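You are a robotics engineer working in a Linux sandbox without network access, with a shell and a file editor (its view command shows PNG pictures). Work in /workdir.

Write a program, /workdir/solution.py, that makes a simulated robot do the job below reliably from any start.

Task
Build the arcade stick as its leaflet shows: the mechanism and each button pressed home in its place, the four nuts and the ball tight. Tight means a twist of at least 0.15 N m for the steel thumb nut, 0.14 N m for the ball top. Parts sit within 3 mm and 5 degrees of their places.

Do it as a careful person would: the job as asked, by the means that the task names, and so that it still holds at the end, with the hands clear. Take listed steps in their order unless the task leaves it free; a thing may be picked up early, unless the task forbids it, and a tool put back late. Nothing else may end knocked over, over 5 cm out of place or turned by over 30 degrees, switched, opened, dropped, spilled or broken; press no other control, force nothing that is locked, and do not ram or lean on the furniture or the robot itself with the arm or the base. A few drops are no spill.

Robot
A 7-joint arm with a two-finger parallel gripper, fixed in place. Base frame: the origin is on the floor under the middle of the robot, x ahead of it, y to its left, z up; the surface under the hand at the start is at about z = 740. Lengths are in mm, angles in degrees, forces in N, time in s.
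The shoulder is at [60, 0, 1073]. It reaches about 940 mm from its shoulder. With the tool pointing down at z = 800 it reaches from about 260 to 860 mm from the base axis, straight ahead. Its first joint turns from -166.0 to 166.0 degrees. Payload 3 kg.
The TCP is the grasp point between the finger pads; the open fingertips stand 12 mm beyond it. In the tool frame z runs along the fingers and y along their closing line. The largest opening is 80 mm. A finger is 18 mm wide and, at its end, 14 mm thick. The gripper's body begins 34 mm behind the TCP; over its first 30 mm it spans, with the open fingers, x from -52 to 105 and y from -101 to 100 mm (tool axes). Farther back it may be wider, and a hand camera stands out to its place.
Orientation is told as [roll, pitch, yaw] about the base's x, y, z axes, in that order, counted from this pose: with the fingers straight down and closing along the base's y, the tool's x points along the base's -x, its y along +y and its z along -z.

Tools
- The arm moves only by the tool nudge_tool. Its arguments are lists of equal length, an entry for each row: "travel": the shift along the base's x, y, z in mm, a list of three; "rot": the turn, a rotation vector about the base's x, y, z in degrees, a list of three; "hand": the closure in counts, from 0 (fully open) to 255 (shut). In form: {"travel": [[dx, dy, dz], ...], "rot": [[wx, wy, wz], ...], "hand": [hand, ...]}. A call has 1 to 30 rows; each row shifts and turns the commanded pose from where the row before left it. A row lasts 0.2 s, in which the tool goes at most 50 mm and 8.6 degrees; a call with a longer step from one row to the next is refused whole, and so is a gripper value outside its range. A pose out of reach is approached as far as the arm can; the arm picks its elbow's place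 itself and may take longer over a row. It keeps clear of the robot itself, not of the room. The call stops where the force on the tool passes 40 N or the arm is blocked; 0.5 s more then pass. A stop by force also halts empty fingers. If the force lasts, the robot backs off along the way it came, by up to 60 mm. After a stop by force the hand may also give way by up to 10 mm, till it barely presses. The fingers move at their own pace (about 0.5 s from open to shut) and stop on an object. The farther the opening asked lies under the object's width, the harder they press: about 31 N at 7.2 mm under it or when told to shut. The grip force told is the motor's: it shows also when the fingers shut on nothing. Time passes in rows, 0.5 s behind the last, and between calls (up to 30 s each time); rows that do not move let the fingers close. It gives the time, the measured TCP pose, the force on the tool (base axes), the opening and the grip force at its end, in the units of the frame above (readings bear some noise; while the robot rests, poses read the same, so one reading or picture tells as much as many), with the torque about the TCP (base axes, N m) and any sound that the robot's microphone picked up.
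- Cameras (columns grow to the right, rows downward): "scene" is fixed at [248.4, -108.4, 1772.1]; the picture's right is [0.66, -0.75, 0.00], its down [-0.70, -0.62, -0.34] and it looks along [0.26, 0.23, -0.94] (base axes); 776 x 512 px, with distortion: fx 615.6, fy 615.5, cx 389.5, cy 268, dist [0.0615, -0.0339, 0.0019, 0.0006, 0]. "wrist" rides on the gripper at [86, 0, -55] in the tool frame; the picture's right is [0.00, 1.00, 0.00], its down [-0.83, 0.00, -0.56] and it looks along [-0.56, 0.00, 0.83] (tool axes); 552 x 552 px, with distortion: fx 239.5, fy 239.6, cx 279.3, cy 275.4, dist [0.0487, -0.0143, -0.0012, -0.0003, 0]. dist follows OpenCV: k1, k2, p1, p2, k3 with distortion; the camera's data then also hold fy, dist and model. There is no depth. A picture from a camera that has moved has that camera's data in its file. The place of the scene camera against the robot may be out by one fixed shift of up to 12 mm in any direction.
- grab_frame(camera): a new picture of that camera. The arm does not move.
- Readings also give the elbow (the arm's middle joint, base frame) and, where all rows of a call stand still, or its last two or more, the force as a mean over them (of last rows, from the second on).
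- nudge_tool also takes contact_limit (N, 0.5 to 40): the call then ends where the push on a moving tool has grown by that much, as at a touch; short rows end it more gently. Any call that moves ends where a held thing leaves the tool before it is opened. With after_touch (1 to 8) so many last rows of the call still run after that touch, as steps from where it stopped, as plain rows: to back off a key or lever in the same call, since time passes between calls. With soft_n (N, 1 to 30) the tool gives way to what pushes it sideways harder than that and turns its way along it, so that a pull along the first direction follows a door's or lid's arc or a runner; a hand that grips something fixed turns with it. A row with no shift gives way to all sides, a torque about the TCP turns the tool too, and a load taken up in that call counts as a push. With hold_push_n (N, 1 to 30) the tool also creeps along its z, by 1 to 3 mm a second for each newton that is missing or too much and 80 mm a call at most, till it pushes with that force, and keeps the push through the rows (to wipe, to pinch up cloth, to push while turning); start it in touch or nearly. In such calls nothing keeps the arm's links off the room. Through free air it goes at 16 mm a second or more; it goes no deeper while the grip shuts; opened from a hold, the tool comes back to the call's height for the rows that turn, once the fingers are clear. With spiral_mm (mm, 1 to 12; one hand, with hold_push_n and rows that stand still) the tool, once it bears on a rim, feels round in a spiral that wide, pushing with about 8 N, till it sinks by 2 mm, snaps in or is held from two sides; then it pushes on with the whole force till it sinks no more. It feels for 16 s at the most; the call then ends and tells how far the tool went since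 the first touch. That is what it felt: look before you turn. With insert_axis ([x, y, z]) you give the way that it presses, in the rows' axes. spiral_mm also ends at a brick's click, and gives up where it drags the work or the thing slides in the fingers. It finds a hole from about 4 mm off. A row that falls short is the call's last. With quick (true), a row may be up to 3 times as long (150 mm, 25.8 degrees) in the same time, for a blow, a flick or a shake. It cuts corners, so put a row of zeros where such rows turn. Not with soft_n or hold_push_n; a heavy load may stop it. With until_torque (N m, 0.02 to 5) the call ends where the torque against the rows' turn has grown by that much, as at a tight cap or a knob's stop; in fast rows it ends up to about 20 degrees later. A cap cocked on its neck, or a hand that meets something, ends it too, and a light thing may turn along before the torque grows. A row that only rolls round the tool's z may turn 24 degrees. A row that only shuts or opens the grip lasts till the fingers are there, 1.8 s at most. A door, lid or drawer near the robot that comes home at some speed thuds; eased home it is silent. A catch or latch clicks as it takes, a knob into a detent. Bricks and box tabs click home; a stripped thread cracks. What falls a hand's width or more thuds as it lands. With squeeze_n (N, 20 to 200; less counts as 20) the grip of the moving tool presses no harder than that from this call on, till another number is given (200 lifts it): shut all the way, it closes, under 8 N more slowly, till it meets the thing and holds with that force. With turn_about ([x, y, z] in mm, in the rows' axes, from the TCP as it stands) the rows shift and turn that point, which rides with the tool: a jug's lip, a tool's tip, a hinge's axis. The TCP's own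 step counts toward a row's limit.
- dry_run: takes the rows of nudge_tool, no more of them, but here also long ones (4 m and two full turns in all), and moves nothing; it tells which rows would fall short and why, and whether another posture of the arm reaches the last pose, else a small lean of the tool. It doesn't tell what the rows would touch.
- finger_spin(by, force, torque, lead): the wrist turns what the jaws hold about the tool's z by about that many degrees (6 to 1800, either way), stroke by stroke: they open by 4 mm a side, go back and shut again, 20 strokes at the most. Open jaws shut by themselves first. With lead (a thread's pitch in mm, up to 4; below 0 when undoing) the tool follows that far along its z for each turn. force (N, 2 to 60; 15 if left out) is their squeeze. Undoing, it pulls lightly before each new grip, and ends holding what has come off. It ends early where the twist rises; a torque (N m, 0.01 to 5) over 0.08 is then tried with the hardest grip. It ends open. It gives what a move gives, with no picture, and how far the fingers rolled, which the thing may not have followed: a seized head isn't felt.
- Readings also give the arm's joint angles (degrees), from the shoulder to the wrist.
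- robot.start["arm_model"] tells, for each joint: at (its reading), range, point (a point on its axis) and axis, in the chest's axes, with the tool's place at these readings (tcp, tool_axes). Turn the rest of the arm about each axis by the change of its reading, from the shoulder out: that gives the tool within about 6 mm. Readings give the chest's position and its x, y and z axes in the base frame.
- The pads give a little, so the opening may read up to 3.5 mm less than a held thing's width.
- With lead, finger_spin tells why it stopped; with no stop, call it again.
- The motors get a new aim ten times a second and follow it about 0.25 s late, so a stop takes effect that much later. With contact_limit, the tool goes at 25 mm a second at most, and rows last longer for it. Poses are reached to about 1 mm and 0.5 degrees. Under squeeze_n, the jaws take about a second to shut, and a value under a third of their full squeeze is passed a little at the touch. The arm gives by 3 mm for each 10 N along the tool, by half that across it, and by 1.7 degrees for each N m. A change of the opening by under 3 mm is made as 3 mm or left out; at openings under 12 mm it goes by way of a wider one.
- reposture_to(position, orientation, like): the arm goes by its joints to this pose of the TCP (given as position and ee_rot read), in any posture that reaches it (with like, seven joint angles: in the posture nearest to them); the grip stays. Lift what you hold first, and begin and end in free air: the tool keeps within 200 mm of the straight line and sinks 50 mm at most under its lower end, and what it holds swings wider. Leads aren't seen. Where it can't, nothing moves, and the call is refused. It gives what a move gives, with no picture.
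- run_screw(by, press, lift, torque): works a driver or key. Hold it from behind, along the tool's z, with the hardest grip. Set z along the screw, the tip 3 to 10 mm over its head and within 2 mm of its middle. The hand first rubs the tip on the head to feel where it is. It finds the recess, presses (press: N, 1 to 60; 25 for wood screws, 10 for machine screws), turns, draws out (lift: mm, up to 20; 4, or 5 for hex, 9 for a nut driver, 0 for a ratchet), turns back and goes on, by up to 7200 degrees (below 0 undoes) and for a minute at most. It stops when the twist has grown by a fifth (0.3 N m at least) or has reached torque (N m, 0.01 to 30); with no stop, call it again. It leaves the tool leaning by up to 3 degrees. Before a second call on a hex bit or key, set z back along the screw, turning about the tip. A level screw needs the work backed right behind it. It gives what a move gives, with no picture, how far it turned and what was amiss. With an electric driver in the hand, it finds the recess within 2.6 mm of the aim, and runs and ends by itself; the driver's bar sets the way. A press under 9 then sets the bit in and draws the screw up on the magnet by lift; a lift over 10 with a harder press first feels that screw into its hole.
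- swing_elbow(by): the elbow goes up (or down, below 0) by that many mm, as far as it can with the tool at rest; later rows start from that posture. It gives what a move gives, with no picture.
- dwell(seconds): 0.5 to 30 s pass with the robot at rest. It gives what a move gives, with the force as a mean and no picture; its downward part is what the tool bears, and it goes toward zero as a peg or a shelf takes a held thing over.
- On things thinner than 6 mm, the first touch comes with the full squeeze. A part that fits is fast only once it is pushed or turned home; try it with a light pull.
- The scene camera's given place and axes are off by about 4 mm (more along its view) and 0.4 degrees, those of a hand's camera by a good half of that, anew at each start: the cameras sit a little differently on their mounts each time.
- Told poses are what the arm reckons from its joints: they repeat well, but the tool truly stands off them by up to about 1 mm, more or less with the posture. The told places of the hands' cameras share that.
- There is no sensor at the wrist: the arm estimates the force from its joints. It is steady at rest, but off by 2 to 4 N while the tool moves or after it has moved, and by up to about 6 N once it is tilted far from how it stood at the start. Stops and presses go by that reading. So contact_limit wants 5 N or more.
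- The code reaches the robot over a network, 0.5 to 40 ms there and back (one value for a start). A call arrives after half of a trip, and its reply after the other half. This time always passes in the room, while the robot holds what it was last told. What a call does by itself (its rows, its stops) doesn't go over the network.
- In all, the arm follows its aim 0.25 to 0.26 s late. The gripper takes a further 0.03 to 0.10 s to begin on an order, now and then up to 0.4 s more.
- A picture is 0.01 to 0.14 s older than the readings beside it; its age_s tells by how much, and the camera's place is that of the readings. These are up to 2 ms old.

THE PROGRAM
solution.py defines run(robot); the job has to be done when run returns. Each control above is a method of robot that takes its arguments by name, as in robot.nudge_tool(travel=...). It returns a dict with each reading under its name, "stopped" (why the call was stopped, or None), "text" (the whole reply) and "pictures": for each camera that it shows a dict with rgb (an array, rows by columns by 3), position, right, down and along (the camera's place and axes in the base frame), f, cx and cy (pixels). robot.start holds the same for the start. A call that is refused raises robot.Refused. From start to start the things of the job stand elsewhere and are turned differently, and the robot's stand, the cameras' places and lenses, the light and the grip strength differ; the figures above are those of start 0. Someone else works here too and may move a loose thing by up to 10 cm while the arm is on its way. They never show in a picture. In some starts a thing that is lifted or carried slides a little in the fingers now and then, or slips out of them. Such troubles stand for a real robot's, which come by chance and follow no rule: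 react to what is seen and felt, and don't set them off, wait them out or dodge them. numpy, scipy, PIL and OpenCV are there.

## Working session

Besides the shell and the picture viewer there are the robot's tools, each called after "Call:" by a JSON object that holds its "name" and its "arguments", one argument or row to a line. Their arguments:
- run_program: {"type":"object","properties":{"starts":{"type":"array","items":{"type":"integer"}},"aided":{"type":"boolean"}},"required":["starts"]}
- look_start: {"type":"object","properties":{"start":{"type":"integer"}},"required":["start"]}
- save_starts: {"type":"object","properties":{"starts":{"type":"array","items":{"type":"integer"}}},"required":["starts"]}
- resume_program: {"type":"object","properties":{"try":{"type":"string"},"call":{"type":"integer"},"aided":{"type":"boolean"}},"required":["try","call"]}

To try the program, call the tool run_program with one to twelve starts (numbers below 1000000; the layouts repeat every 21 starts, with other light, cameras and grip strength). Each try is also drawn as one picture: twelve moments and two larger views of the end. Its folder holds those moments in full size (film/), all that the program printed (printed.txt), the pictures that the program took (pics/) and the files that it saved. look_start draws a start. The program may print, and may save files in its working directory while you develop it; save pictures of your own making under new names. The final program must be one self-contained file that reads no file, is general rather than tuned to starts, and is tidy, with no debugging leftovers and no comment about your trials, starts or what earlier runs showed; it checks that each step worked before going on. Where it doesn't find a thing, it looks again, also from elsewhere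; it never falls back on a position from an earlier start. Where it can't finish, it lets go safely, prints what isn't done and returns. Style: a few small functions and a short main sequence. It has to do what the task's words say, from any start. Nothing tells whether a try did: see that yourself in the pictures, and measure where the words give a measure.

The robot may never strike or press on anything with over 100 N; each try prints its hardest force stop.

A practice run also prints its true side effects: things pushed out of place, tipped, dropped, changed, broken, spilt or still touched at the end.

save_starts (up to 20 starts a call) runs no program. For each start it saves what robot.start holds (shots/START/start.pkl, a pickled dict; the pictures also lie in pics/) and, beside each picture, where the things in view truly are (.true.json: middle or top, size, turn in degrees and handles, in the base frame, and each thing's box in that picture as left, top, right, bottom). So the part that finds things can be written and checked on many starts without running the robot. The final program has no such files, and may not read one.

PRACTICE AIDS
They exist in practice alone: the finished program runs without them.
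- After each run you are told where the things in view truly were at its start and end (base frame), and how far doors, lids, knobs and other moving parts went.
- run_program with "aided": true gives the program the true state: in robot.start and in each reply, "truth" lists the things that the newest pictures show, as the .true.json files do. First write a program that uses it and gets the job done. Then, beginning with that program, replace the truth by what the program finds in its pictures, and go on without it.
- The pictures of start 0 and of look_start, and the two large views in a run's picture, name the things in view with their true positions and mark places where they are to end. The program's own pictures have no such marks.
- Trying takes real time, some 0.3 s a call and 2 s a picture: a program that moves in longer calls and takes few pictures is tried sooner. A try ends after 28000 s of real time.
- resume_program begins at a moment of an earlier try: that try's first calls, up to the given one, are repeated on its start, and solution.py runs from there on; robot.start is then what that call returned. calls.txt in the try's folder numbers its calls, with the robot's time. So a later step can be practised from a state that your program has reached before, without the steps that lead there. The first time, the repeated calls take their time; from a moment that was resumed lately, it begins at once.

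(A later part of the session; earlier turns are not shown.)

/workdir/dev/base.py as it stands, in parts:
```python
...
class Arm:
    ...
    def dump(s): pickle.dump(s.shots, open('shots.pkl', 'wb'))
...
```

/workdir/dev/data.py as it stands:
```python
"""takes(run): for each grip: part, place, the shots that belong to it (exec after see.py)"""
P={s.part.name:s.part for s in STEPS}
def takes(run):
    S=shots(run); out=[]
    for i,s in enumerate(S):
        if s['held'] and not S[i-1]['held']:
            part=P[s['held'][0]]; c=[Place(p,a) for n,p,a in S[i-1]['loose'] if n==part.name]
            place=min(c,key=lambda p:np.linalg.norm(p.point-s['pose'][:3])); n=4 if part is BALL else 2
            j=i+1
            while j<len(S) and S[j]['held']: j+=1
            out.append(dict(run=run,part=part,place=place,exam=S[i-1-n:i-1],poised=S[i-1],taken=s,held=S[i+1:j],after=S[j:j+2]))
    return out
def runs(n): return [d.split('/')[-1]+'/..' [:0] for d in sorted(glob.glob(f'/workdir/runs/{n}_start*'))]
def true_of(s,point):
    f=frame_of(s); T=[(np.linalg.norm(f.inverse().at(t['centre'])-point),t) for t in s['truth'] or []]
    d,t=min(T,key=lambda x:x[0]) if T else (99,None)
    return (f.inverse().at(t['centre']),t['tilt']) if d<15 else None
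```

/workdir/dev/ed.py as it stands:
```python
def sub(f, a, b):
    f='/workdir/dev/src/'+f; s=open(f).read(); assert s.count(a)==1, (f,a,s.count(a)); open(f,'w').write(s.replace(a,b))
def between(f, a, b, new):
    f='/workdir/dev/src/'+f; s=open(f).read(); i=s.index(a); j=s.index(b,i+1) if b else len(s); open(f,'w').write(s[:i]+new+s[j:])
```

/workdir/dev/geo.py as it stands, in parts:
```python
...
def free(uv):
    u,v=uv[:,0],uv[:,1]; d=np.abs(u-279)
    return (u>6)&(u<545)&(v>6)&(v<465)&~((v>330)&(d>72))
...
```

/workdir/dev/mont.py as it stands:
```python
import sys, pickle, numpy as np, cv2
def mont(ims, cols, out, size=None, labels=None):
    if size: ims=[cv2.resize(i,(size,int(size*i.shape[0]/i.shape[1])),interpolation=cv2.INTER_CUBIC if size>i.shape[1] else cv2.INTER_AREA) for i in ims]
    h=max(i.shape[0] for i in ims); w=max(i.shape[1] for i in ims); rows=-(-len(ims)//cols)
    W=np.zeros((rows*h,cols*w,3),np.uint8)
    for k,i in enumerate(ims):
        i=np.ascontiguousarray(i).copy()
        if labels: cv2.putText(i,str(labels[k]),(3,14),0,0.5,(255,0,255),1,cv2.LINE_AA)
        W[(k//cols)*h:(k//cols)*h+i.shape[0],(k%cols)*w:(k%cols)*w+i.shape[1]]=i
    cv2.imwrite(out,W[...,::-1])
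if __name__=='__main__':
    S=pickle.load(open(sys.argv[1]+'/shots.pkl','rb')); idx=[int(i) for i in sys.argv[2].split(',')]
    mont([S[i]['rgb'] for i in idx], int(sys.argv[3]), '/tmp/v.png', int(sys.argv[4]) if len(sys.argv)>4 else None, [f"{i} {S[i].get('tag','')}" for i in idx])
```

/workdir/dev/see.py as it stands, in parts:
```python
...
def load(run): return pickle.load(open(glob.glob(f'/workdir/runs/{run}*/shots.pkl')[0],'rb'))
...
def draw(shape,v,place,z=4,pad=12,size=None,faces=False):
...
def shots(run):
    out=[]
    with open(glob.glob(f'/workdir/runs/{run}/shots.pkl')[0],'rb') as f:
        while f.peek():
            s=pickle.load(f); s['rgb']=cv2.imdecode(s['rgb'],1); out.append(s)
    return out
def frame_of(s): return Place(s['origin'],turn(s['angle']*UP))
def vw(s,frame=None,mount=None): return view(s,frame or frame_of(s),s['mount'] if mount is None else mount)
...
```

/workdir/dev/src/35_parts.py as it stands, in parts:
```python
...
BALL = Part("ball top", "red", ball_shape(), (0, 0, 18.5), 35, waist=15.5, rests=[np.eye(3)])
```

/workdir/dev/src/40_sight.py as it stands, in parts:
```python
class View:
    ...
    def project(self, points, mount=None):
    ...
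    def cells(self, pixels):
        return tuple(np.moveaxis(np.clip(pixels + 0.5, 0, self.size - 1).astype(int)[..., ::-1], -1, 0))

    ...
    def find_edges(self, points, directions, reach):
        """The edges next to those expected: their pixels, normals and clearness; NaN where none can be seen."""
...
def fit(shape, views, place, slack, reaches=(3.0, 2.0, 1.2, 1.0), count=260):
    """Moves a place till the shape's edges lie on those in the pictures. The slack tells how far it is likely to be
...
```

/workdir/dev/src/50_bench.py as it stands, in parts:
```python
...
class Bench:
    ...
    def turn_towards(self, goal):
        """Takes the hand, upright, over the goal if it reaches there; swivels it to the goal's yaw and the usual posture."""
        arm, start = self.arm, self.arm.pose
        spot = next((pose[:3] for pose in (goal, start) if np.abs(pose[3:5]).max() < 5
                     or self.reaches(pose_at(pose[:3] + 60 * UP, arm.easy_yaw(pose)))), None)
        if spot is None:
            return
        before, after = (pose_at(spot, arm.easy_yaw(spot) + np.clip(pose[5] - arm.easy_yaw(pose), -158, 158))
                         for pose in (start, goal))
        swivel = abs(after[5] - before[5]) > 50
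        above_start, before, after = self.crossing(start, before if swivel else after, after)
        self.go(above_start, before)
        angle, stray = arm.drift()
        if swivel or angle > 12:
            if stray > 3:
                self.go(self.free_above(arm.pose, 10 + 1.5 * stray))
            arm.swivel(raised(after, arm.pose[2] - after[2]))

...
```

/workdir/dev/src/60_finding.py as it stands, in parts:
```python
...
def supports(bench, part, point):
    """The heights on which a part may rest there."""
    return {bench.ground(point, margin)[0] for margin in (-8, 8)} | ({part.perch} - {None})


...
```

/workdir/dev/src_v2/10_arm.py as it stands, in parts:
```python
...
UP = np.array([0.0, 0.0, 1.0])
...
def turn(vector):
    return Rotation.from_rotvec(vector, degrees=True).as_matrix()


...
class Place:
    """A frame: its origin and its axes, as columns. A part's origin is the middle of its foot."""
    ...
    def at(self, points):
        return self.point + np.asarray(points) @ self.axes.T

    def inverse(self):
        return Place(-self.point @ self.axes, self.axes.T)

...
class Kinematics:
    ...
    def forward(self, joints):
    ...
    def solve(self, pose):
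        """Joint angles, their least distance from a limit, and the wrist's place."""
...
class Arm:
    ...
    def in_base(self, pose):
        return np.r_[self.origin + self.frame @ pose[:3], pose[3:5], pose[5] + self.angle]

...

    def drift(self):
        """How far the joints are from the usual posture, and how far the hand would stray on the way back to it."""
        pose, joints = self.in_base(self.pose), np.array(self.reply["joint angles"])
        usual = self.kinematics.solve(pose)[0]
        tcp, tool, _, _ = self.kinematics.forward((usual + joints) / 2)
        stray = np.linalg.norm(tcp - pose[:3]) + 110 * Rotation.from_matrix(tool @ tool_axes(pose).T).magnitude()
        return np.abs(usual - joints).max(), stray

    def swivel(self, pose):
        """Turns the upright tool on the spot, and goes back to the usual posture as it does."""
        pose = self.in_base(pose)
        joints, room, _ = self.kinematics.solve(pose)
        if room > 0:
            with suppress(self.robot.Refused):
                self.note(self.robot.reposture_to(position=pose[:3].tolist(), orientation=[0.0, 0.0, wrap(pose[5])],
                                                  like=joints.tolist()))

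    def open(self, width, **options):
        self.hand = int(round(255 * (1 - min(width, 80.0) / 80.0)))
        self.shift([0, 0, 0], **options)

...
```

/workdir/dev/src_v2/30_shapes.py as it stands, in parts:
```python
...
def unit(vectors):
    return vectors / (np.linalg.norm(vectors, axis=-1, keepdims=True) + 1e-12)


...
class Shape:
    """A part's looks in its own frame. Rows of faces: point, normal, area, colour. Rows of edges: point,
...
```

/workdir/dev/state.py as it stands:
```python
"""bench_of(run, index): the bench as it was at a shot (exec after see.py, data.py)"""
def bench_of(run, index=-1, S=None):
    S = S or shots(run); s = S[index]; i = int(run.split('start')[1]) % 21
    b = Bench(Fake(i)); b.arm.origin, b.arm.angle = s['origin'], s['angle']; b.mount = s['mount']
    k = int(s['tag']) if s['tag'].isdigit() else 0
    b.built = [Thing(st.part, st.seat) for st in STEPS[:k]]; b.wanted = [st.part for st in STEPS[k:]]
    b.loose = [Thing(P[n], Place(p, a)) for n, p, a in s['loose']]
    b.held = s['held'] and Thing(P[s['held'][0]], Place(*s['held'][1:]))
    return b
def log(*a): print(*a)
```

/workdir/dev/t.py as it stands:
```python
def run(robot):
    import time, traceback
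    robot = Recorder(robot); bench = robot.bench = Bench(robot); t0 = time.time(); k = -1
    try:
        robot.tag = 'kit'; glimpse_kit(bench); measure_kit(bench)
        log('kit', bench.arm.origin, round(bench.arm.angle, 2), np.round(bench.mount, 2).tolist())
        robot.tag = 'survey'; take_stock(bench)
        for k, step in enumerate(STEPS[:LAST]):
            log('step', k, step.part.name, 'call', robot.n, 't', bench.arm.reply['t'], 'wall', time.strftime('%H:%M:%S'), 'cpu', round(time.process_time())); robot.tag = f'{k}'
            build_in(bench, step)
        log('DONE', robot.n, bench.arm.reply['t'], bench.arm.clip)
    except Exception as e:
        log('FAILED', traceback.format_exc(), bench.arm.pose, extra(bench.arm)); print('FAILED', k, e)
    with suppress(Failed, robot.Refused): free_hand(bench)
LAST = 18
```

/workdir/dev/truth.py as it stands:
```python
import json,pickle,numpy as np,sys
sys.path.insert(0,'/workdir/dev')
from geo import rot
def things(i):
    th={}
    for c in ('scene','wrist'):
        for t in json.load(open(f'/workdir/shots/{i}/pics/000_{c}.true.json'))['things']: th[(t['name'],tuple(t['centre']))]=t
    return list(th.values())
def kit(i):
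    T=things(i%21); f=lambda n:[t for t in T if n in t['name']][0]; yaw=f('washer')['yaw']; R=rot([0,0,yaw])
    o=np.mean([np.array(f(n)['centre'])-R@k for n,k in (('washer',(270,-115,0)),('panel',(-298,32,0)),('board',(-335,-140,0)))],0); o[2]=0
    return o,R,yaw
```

```bash
cd /workdir && cat > /tmp/ballset.py <<'EOF'
exec(open('/workdir/dev/see.py').read()); exec(open('/workdir/dev/data.py').read()); exec(open('/workdir/dev/state.py').read())
D=[]
for r in ('041_start0','041_start3','041_start6','041_start19'):
    S=shots(r); i=0
    while i<len(S)-3:
        if all(s['tag']=='b' and not s['held'] and abs(s['width']-60)<2 for s in S[i:i+4]):
            f=frame_of(S[i]); t=[t for s in S[i:i+4] for t in s['truth'] if 'ball' in t['name']][0]; c=f.inverse().at(t['centre'])
            views=[vw(s) for s in S[i:i+4]]
            place=fit(BALL.shape,views,Place(c-16.5*UP),(3,3,3))[0]
            D.append((r,i,t['tilt'],place,S[i:i+4],views)); i+=4
        else: i+=1
EOF
cat > /tmp/a.py <<'EOF'
exec(open('/tmp/ballset.py').read())
print(len(D)); ims=[];lab=[]
pick=[d for d in D if d[2]==8][:1]+[d for d in D if d[2]==0 and d[0]=='041_start19'][:1]+[d for d in D if d[2]==0 and d[0]=='041_start0'][:1]+[d for d in D if d[2]==37][:2]+[d for d in D if d[2]==56][:1]
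for r,i,t,place,S,views in pick:
    for v in views: ims.append(draw(Shape([],[BALL.shape.edges[::9]],BALL.shape.solids),v,place,size=220,pad=8)[:220,:220]); lab.append(f'{r[4:]} T{t}')
mont(ims,8,'/tmp/v.png',170,lab)
EOF
python3 /tmp/a.py
```

```text
bash:  9266 Killed                     python3 /tmp/a.py
```

View /tmp/v.png

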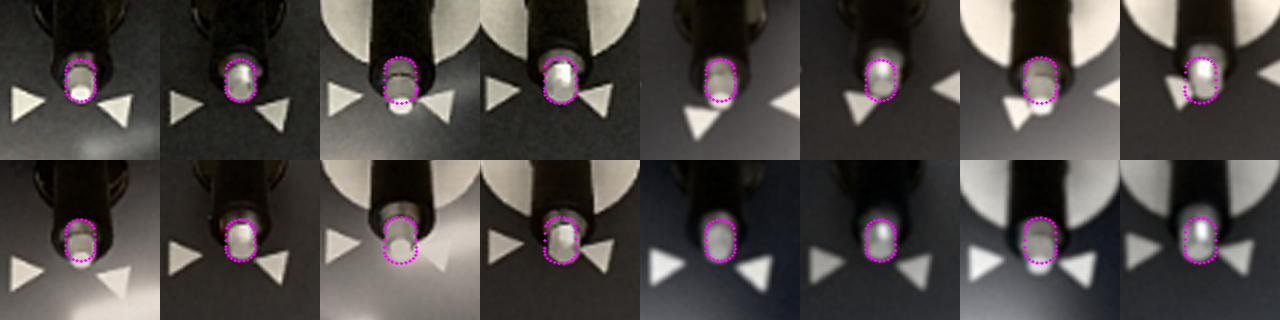

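```bash
cd /workdir; free -m | head -2; cat > /tmp/ballset.py <<'EOF'
exec(open('/workdir/dev/see.py').read()); exec(open('/workdir/dev/data.py').read()); exec(open('/workdir/dev/state.py').read())
import os
if not os.path.exists('/tmp/ballset.pkl'):
    D=[]
    for r in ('041_start0','041_start3','041_start6','041_start19'):
        S=shots(r); i=0
        while i<len(S)-3:
            if all(s['tag']=='b' and not s['held'] and abs(s['width']-60)<2 for s in S[i:i+4]):
                f=frame_of(S[i]); t=[t for s in S[i:i+4] for t in s['truth'] if 'ball' in t['name']][0]; c=f.inverse().at(t['centre'])
                place=fit(BALL.shape,[vw(s) for s in S[i:i+4]],Place(c-16.5*UP),(3,3,3))[0]
                D.append((r,i,t['tilt'],place.point,S[i:i+4])); i+=4
            else: i+=1
    pickle.dump(D,open('/tmp/ballset.pkl','wb'))
D=[(r,i,t,Place(p),S) for r,i,t,p,S in pickle.load(open('/tmp/ballset.pkl','rb'))]
EOF
cat > /tmp/a.py <<'EOF'
exec(open('/tmp/ballset.py').read())
print(len(D)); ims=[];lab=[]
pick=[d for d in D if d[2]==8][:1]+[d for d in D if d[2]==0 and d[0]=='041_start19'][:1]+[d for d in D if d[2]==0 and d[0]=='041_start0'][:1]+[d for d in D if d[2]==37][:2]+[d for d in D if d[2]==56][:1]
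for r,i,t,place,S in pick:
    for s in S: ims.append(draw(Shape([],[BALL.shape.edges[::9]],BALL.shape.solids),vw(s),place,size=220,pad=8)[:220,:220]); lab.append(f'{r[4:]} T{t}')
mont(ims,8,'/tmp/v.png',170,lab)
EOF
rm -f /tmp/v.png; python3 /tmp/a.py && ls -la /tmp/v.png
```

```text
               total        used        free      shared  buff/cache   available
Mem:            3984         226        3852          13          60        3758
55
-rw-r--r-- 1 agent agent 883011 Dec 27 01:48 /tmp/v.png
```

View /tmp/v.png

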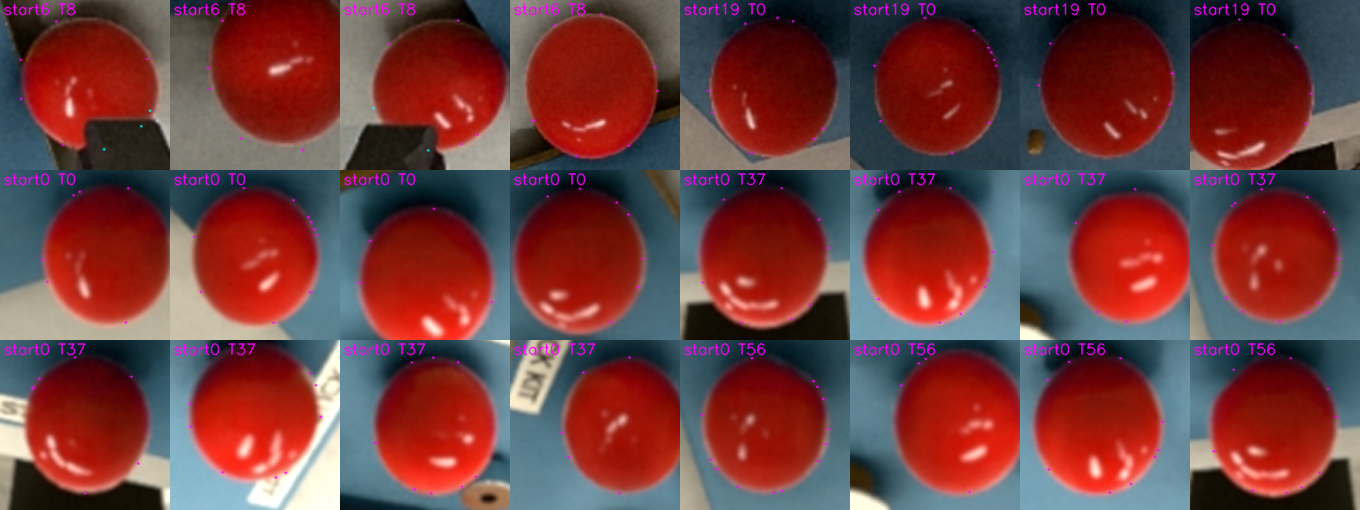

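```bash
cd /workdir && cat > /tmp/a.py <<'EOF'
exec(open('/tmp/ballset.py').read())
ways = np.array([turn(137.508 * k * UP) @ [np.sqrt(1 - z * z), 0, z] for k, z in enumerate(np.linspace(-1, 1, 2000))])
aside = unit(np.cross(ways, [0.6, 0.8, 0]))
rim = np.array([15.5*ways + 6 * (np.cos(a) * aside + np.sin(a) * np.cross(ways, aside)) for a in np.radians(range(0, 360, 45))])
def parts(views, place):
    A=np.zeros(len(ways)); B=A.copy()
    for view in views:
        centre = fit(BALL.shape, [view], place, (2, 2, 2), (2.0, 1.0))[0].at([0, 0, 15.5])
        towards, near = unit(view.camera.point - centre), 17.5 / np.linalg.norm(view.camera.point - centre)
        outward = turn(np.arange(0, 360, 5)[:, None] * towards) @ unit(np.cross(towards, [1, 0, 0]))
        tangents, outward = np.cross(towards, outward), np.sqrt(1 - near ** 2) * outward + near * towards
        found, normals, clearness = view.find_edges(centre + 17.5 * outward, tangents, 2.5)
        whole, inside = view.project(centre + 17.5 * outward), view.project(centre + 16.5 * outward)
        dent = np.nan_to_num(clearness) * ((found - whole) * normals).sum(1) / ((inside - whole) * normals).sum(1)
        closeness = np.maximum(ways @ outward.T, 0.1)
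        nearest = closeness.max(1, keepdims=True)
        cut = np.maximum(0, 17.5 - 17.5 * np.cos(np.maximum(0, 0.483 - np.arccos(nearest))) * nearest / closeness)
        A += (cut * (2 * np.clip(dent - np.median(dent), -0.3, 2.5) - cut)).sum(1)
        hole, around = view.cells(view.project(centre + 15.5 * ways)), view.cells(view.project(centre + rim))
        shade = view.image[hole][:, 0] / np.median(view.image[around][..., 0], axis=0)
        B += (ways @ towards > 0.35) * view.free[around].min(0) * 15 * np.clip(4 - 5.5 * shade, -0.5, 1.5)
    return A,B
out=[]
for r,i,t,place,S in sorted(D,key=lambda d:d[2]):
    A,B=parts([vw(s) for s in S],place); V=A+B
    T=lambda V: round(Place([0,0,0],Rotation.align_vectors(unit(-ways[V>=V.max()-0.1*abs(V.max())].mean(0)),UP)[0].as_matrix()).tilt)
    lift=min(place.point[2]-h for h in (0,10.7) if place.point[2]-h>-3)
    out.append(f'{r[9:]:>2} T{t:<3} lift{lift:4.1f} A{A.max():5.1f}@{T(A):<3} B{B.max():5.1f} V{V.max():5.1f}@{T(V):<3}')
h=(len(out)+2)//3
for k in range(h): print(' | '.join(out[k::h]))
EOF
python3 /tmp/a.py
```

```text
 0 T0   lift 0.7 A  8.0@88  B  0.0 V  0.6@55  | 19 T0   lift 1.0 A  0.9@100 B  0.0 V  0.2@29  | 19 T56  lift 2.7 A  2.3@50  B 16.2 V 17.1@60 
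 0 T0   lift 0.6 A  2.4@99  B  0.0 V  0.0@25  | 19 T0   lift 1.1 A  1.1@101 B  0.0 V  0.1@21  | 19 T56  lift 2.5 A  1.6@57  B 13.2 V 13.4@59 
 0 T0   lift 0.9 A  3.8@76  B  0.0 V  0.0@21  | 19 T0   lift 1.2 A  1.5@124 B  0.0 V  0.1@26  | 19 T56  lift 3.1 A  3.6@56  B 14.5 V 18.0@58 
 0 T0   lift 0.8 A  8.6@84  B  0.0 V  2.2@59  | 19 T0   lift 1.0 A  3.0@97  B  0.0 V  0.2@24  | 19 T56  lift 3.0 A  4.7@63  B  0.0 V  4.7@63 
 0 T0   lift 0.5 A  5.1@106 B  0.0 V  0.1@31  |  6 T8   lift 0.9 A 12.6@42  B  0.0 V 12.6@42  |  0 T77  lift 2.6 A  5.4@74  B 13.9 V 16.3@79 
 3 T0   lift 0.6 A  2.2@104 B  0.0 V  1.4@60  |  0 T37  lift 2.5 A  1.5@99  B  0.0 V  0.1@25  |  0 T77  lift 2.2 A 10.2@86  B 12.2 V 13.3@77 
 3 T0   lift 1.1 A  1.5@120 B  0.0 V  0.3@69  |  0 T37  lift 2.7 A  8.1@80  B  0.0 V  3.3@63  |  0 T77  lift 2.2 A  8.9@74  B 22.5 V 28.6@73 
 3 T0   lift 0.4 A  2.0@70  B  0.0 V  1.5@67  |  3 T37  lift 2.8 A  2.2@69  B  0.0 V  0.1@54  |  3 T77  lift 2.3 A  1.8@80  B 12.3 V 13.1@76 
 3 T0   lift 0.6 A  3.0@79  B  0.0 V  1.8@67  |  6 T37  lift 2.7 A  1.9@104 B  0.0 V  1.6@39  |  3 T77  lift 2.0 A  3.0@80  B 16.8 V 18.5@76 
 3 T0   lift 0.3 A  1.7@96  B  0.0 V  1.2@58  | 19 T37  lift 3.0 A  5.3@38  B  0.0 V  5.3@38  |  6 T77  lift 1.9 A 10.0@88  B 22.5 V 32.5@81 
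 6 T0   lift 1.1 A  0.9@106 B  0.0 V  0.1@34  |  3 T38  lift 1.5 A  0.8@54  B  0.0 V  0.3@54  |  6 T77  lift 2.0 A 21.2@78  B 22.5 V 43.3@75 
 6 T0   lift 0.7 A  2.9@76  B  0.0 V  0.0@20  |  3 T54  lift 1.7 A 10.3@58  B  0.0 V 10.3@58  | 19 T77  lift 2.2 A  6.7@70  B 45.0 V 47.8@80 
 6 T0   lift 0.8 A  1.6@80  B  0.0 V  0.1@59  | 19 T54  lift 3.0 A  5.8@52  B 12.2 V 15.5@58  |  3 T81  lift 2.2 A  9.5@84  B 17.7 V 27.1@82 
 6 T0   lift 0.9 A  2.1@76  B  0.0 V  0.0@22  |  0 T56  lift 2.4 A  8.2@64  B  0.0 V  8.2@64  |  0 T102 lift 1.7 A 29.8@104 B 26.0 V 52.3@105
 6 T0   lift 0.2 A  1.8@95  B  0.0 V  0.2@34  |  0 T56  lift 2.8 A 12.5@79  B  0.0 V  5.4@35  |  3 T103 lift 2.2 A  5.6@96  B 45.0 V 46.7@103
 6 T0   lift 0.8 A  2.7@76  B  0.0 V  0.0@22  |  3 T56  lift 2.7 A  3.1@56  B  0.0 V  3.1@56  |  3 T103 lift 2.1 A 16.8@97  B 22.5 V 38.9@101
19 T0   lift 1.3 A  1.6@102 B  0.0 V  0.0@23  |  6 T56  lift 2.5 A  4.0@68  B  0.0 V  3.7@66  |  3 T180 lift 0.9 A  2.7@164 B 90.0 V 90.0@179
19 T0   lift 1.1 A  0.6@104 B  0.0 V  0.1@26  |  6 T56  lift 2.4 A  6.3@65  B  0.0 V  6.3@65 
19 T0   lift 1.0 A  3.6@102 B  0.0 V  0.3@23  |  6 T56  lift 2.4 A  7.6@57  B  0.0 V  7.6@57 
```

```bash
cd /workdir && cat > /tmp/p.py <<'EOF'
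exec(open('/workdir/dev/ed.py').read())
between('60_finding.py','def turned_ball(','def supports(','''def flat_votes(view, centre, ways):
    """For each way that the ball's flat may face: how far the dents in the ball's outline speak for it."""
    towards, near = unit(view.camera.point - centre), 17.5 / np.linalg.norm(view.camera.point - centre)
    outward = turn(np.arange(0, 360, 5)[:, None] * towards) @ unit(np.cross(towards, [1, 0, 0]))
    tangents, outward = np.cross(towards, outward), np.sqrt(1 - near ** 2) * outward + near * towards
    found, normals, clearness = view.find_edges(centre + 17.5 * outward, tangents, 2.5)
    whole, inside = view.project(centre + 17.5 * outward), view.project(centre + 16.5 * outward)
    dent = np.nan_to_num(clearness) * ((found - whole) * normals).sum(1) / ((inside - whole) * normals).sum(1)
    closeness = np.maximum(ways @ outward.T, 0.1)
    nearest = closeness.max(1, keepdims=True)
    cut = np.maximum(0, 17.5 - 17.5 * np.cos(np.maximum(0, 0.483 - np.arccos(nearest))) * nearest / closeness)
    return (cut * (2 * np.clip(dent - np.median(dent), -0.3, 2.5) - cut)).sum(1)


def hole_votes(view, centre, ways):
    """For each way that the ball's flat may face: how far a dark hole in a red rim speaks for it."""
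    aside = unit(np.cross(ways, [0.6, 0.8, 0]))
    rim = np.array([x * aside + y * np.cross(ways, aside) for x, y, _ in map(heading, range(0, 360, 45))])
    hole, around = (view.cells(view.project(centre + 15.5 * ways + offset)) for offset in (0, 6 * rim))
    shade = view.image[hole][:, 0] / (np.median(view.image[around][..., 0], axis=0) + 1)
    facing = ways @ unit(view.camera.point - centre) > 0.35
    return facing * view.free[around].min(0) * 15 * np.clip(4 - 5.5 * shade, -0.5, 1.5)


def turned_ball(views, place, lift):
    """The ball's place, turned by its hole or its flat. It stands 2 mm lower on the flat than in any other way,
    so the less lift it shows, the more it takes to believe that it is not upright."""
    ways = np.array([turn(137.508 * k * UP) @ [np.sqrt(1 - z * z), 0, z] for k, z in enumerate(np.linspace(-0.84, 1, 1850))])
    centres = [fit(BALL.shape, [view], place, (2, 2, 2), (2.0, 1.0))[0].at([0, 0, 15.5]) for view in views]
    votes = sum(flat_votes(view, centre, ways) + hole_votes(view, centre, ways) for view, centre in zip(views, centres))
    best = votes.max()
    log('   ball votes', round(best, 1), round(lift, 1))
    axis = -unit(ways[votes >= best - 0.1 * abs(best)].mean(0)) if best > 24 - 14 * lift else UP
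    return Place(place.at([0, 0, 15.5]) - 15.5 * axis, Rotation.align_vectors(axis, UP)[0].as_matrix())


''')
EOF
python3 /tmp/p.py; cat > /tmp/a.py <<'EOF'
exec(open('/tmp/ballset.py').read())
def log(*a): pass
out=[]
for r,i,t,place,S in sorted(D,key=lambda d:d[2]):
    lift=min(place.point[2]-h for h in (0,10.7) if place.point[2]-h>-3)
    out.append(f'{t}:{turned_ball([vw(s) for s in S],place,lift).tilt:.0f}')
print(*out)
S=shots('041_start6'); last=None
for i,s in enumerate(S):
    t=[t for t in s['truth'] or [] if 'sleeve' in t['name']]
    if t and t[0]['centre']!=last: last=t[0]['centre']; print(i,s['call'],frame_of(s).inverse().at(last),t[0]['tilt'],s['pose'],[ (n,p) for n,p,a in s['loose'] if 'sleeve' in n or 'ball' in n])
EOF
python3 /tmp/a.py
```

```text
0:0 0:0 0:0 0:0 0:0 0:0 0:0 0:0 0:0 0:0 0:0 0:0 0:0 0:0 0:0 0:0 0:0 0:0 0:0 0:0 0:0 0:0 0:0 8:42 37:59 37:66 37:55 37:53 37:43 38:0 54:57 54:53 56:64 56:67 56:55 56:65 56:64 56:59 56:58 56:58 56:59 56:61 77:76 77:73 77:73 77:77 77:79 77:81 77:76 77:80 81:84 102:103 103:103 103:99 180:179
0 3 [485. 226.  31.] 0 [340.6 426.5 281.    0.    0.   -0. ] []
78 407 [ 239.93 -157.98   18.  ] 90 [ 210.82 -127.55   76.7    -0.1     0.1   255.38] [('shaft sleeve', array([ 252.27, -183.94,   10.53])), ('ball top', array([ 210.54, -159.69,   36.03]))]
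```

```bash
cd /workdir && cat > /tmp/a.py <<'EOF'
exec(open('/workdir/dev/see.py').read())
S=shots('041_start6')
for i,s in list(enumerate(S))[70:80]:
    t=[t for t in s['truth'] or [] if 'sleeve' in t['name']]
    print(i,s['call'],t and t[0]['tilt'],s['pose'],s['width'],bool(s['held']))
EOF
python3 /tmp/a.py; awk '$1>=388 && $1<=408' runs/041_start6/calls.log | cut -c1-170; grep -n -B1 -A8 'FETCHED 395' runs/041_start6/log.txt | cut -c1-150
```

```text
70 354 0 [ 138.03 -171.28   68.4     0.4    -3.8   156.21] 47.3 False
71 362 0 [ 179.95 -159.77   46.1     0.24   54.    225.26] 32.8 True
72 371 0 [ 187.41 -115.97   78.      0.      0.3   257.88] 59.7 False
73 375 0 [ 222.04 -169.2    62.5    -0.2     0.    167.58] 59.7 False
74 379 0 [ 169.96 -202.57   63.1     0.2     0.3    78.18] 59.7 False
75 382 0 [ 135.74 -149.91   78.1     0.1    -0.    -11.82] 59.7 False
76 388 0 [ 176.37 -155.58   64.5     0.      0.    105.28] 46.7 False
77 399 0 [ 197.49 -171.82   60.2     0.14   70.    225.01] 32.5 True
78 407 90 [ 210.82 -127.55   76.7    -0.1     0.1   255.38] 59.4 False
79 411 90 [ 242.91 -180.77   75.8    -0.3     0.1   165.48] 59.4 False
389 589.2 nudge 11 {'contact_limit': 8} [ 176.4 -155.9   28.9] [0.0, 0.0, 60.1] w 46.7 F [1.5 0.5 2.4] M [-0.03, 0.27, -0.09] 
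390 589.9 nudge 1  [ 176.6 -155.9   29. ] [0.0, 0.0, 60.1] w 46.7 F [1.6 0.6 2.3] M [-0.02, 0.28, -0.09] 
391 590.6 nudge 1  [ 175.3 -155.5   29.4] [0.0, 0.0, 60.6] w 46.7 F [1.8 0.1 1.7] M [0.07, 0.16, -0.04] 
392 591.3 nudge 1  [ 176.9 -155.2   28.9] [0.0, 0.0, 60.6] w 46.7 F [0.8 0.1 2. ] M [-0.02, 0.08, -0.07] 
393 592.0 nudge 1  [ 176.3 -155.8   29.3] [0.0, 0.0, 60.1] w 46.7 F [0.8 0.8 1.4] M [-0.03, 0.15, -0.07] 
394 592.9 nudge 1 {'squeeze_n': 200.0} [ 176.3 -155.8   29.1] [0.0, 0.0, 60.1] w 32.5 F [0.6 0.8 1.3] M [-0.03, 0.12, -0.07] 
395 594.2 nudge 4 {'contact_limit': 15} [ 176.4 -156.    44.5] [0.0, 0.0, 60.1] w 32.5 F [ 0.4 -0.  -1.2] M [0.02, 0.04, 0.0] 
396 595.7 nudge 2  [ 197.8 -171.8   60.2] [-0.1, -0.2, 57.8] w 32.5 F [ 1.7  0.7 -1. ] M [0.07, 0.17, -0.03] 
397 599.3 repos 0  [ 197.8 -172.    59.8] [-0.2, 0.0, -180.0] w 32.5 F [0.6 0.1 0. ] M [-0.06, 0.13, -0.09] 
398 602.2 nudge 12  [ 197.5 -171.8   60.2] [0.4, 70.0, -179.3] w 32.5 F [-0.1  1.  -0.8] M [-0.24, -0.15, 0.0] 
400 605.5 nudge 13 {'contact_limit': 6} [ 198.2 -172.    42.6] [0.5, 70.0, -179.3] w 32.5 F [ 1.1  1.5 -0.9] M [-0.12, -0.11, -0.05] 
401 606.4 nudge 1 {'squeeze_n': 200} [ 198.1 -171.9   42.1] [0.5, 70.0, -179.3] w 42.3 F [ 0.7  1.7 -0.9] M [-0.09, -0.14, -0.14] 
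402 608.3 nudge 7  [ 198.1 -172.5   80.6] [0.6, 69.9, -179.2] w 42.3 F [-0.5  3.3 -1.2] M [-0.19, -0.15, -0.27] 
403 609.7 nudge 1  [ 198.3 -172.5   80.6] [0.5, 70.0, -179.2] w 59.4 F [-0.5  3.4 -1.3] M [-0.2, -0.15, -0.27] 
404 610.9 nudge 13  [ 198.9 -168.6   96.3] [1.5, 64.3, -176.2] w 59.4 F [ 0.1  0.4 -1.1] M [-0.16, -0.19, -0.13] 
405 614.6 repos 0  [ 211.5 -127.    96.5] [-0.1, 0.1, -149.3] w 59.4 F [0.1 1.4 1.3] M [-0.14, 0.07, -0.05] 
406 615.4 nudge 1  [ 210.8 -127.6   76.7] [-0.1, 0.1, -149.3] w 59.4 F [1.1 1.2 0.7] M [-0.02, 0.18, -0.02] 
408 616.5 nudge 3  [ 243.3 -181.5   84.1] [0.1, 0.0, -153.9] w 59.4 F [0.9 0.8 2. ] M [0.03, 0.22, -0.08] 
90-   poised 0.92 1
91:FETCHED 395 next tilt 70
92-   set down 70 [ 197.9 -172.1   34.7    0.    70.   225. ]
93-   held 0.94  0.94 [-0.1  0.1 -0.1] [ 0.  -0.  -0.1] w 32.5 true [ 0.7  0.  -0.3] T70/70
94-   touch 7.9
95-  examine ball top 0.91 0.91 4 [ 200.5 -173.1   12.7] T0.1 az81 yaw0.1 [  0.2  -3.3 -13.3]
96-   ball votes 43.9 2.0
97-     TRUE (array([ 199.5, -174. ,   28. ]), 77) est 77
98-  take ball top [ 208.6 -160.4   24.3] T76.5 az-123 yaw-24.1 (array([ 200.5, -173.1,   27.9,    0. ,  -24. ,   57.4]), 47, -2)
99-   poised 0.94 1
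```

```bash
cd /workdir && cat > /tmp/p.py <<'EOF'
exec(open('/workdir/dev/ed.py').read())
between('10_arm.py','    def drift(self):','    def swivel(','''    def drift(self, pose):
        """How far the joints are from the usual posture at this upright pose, and how far the hand would stray on the way."""
        pose, joints = self.in_base(pose), np.array(self.reply["joint angles"])
        usual = self.kinematics.solve(pose)[0]
        tcp, tool, _, _ = self.kinematics.forward((usual + joints) / 2)
        return np.abs(usual - joints).max(), np.linalg.norm(tcp - pose[:3]) + 110 * np.hypot(*tool[:2, 2])

''')
sub('50_bench.py','''        angle, stray = arm.drift()
        if swivel or angle > 12:
''','''        angle, stray = arm.drift(after)
        if angle > 12:
            log('   stray', round(stray)) if stray > 10 else None
''')
EOF
python3 /tmp/p.py; dev/build.sh dev/rec.py dev/t.py
```

```text
(no output)
```

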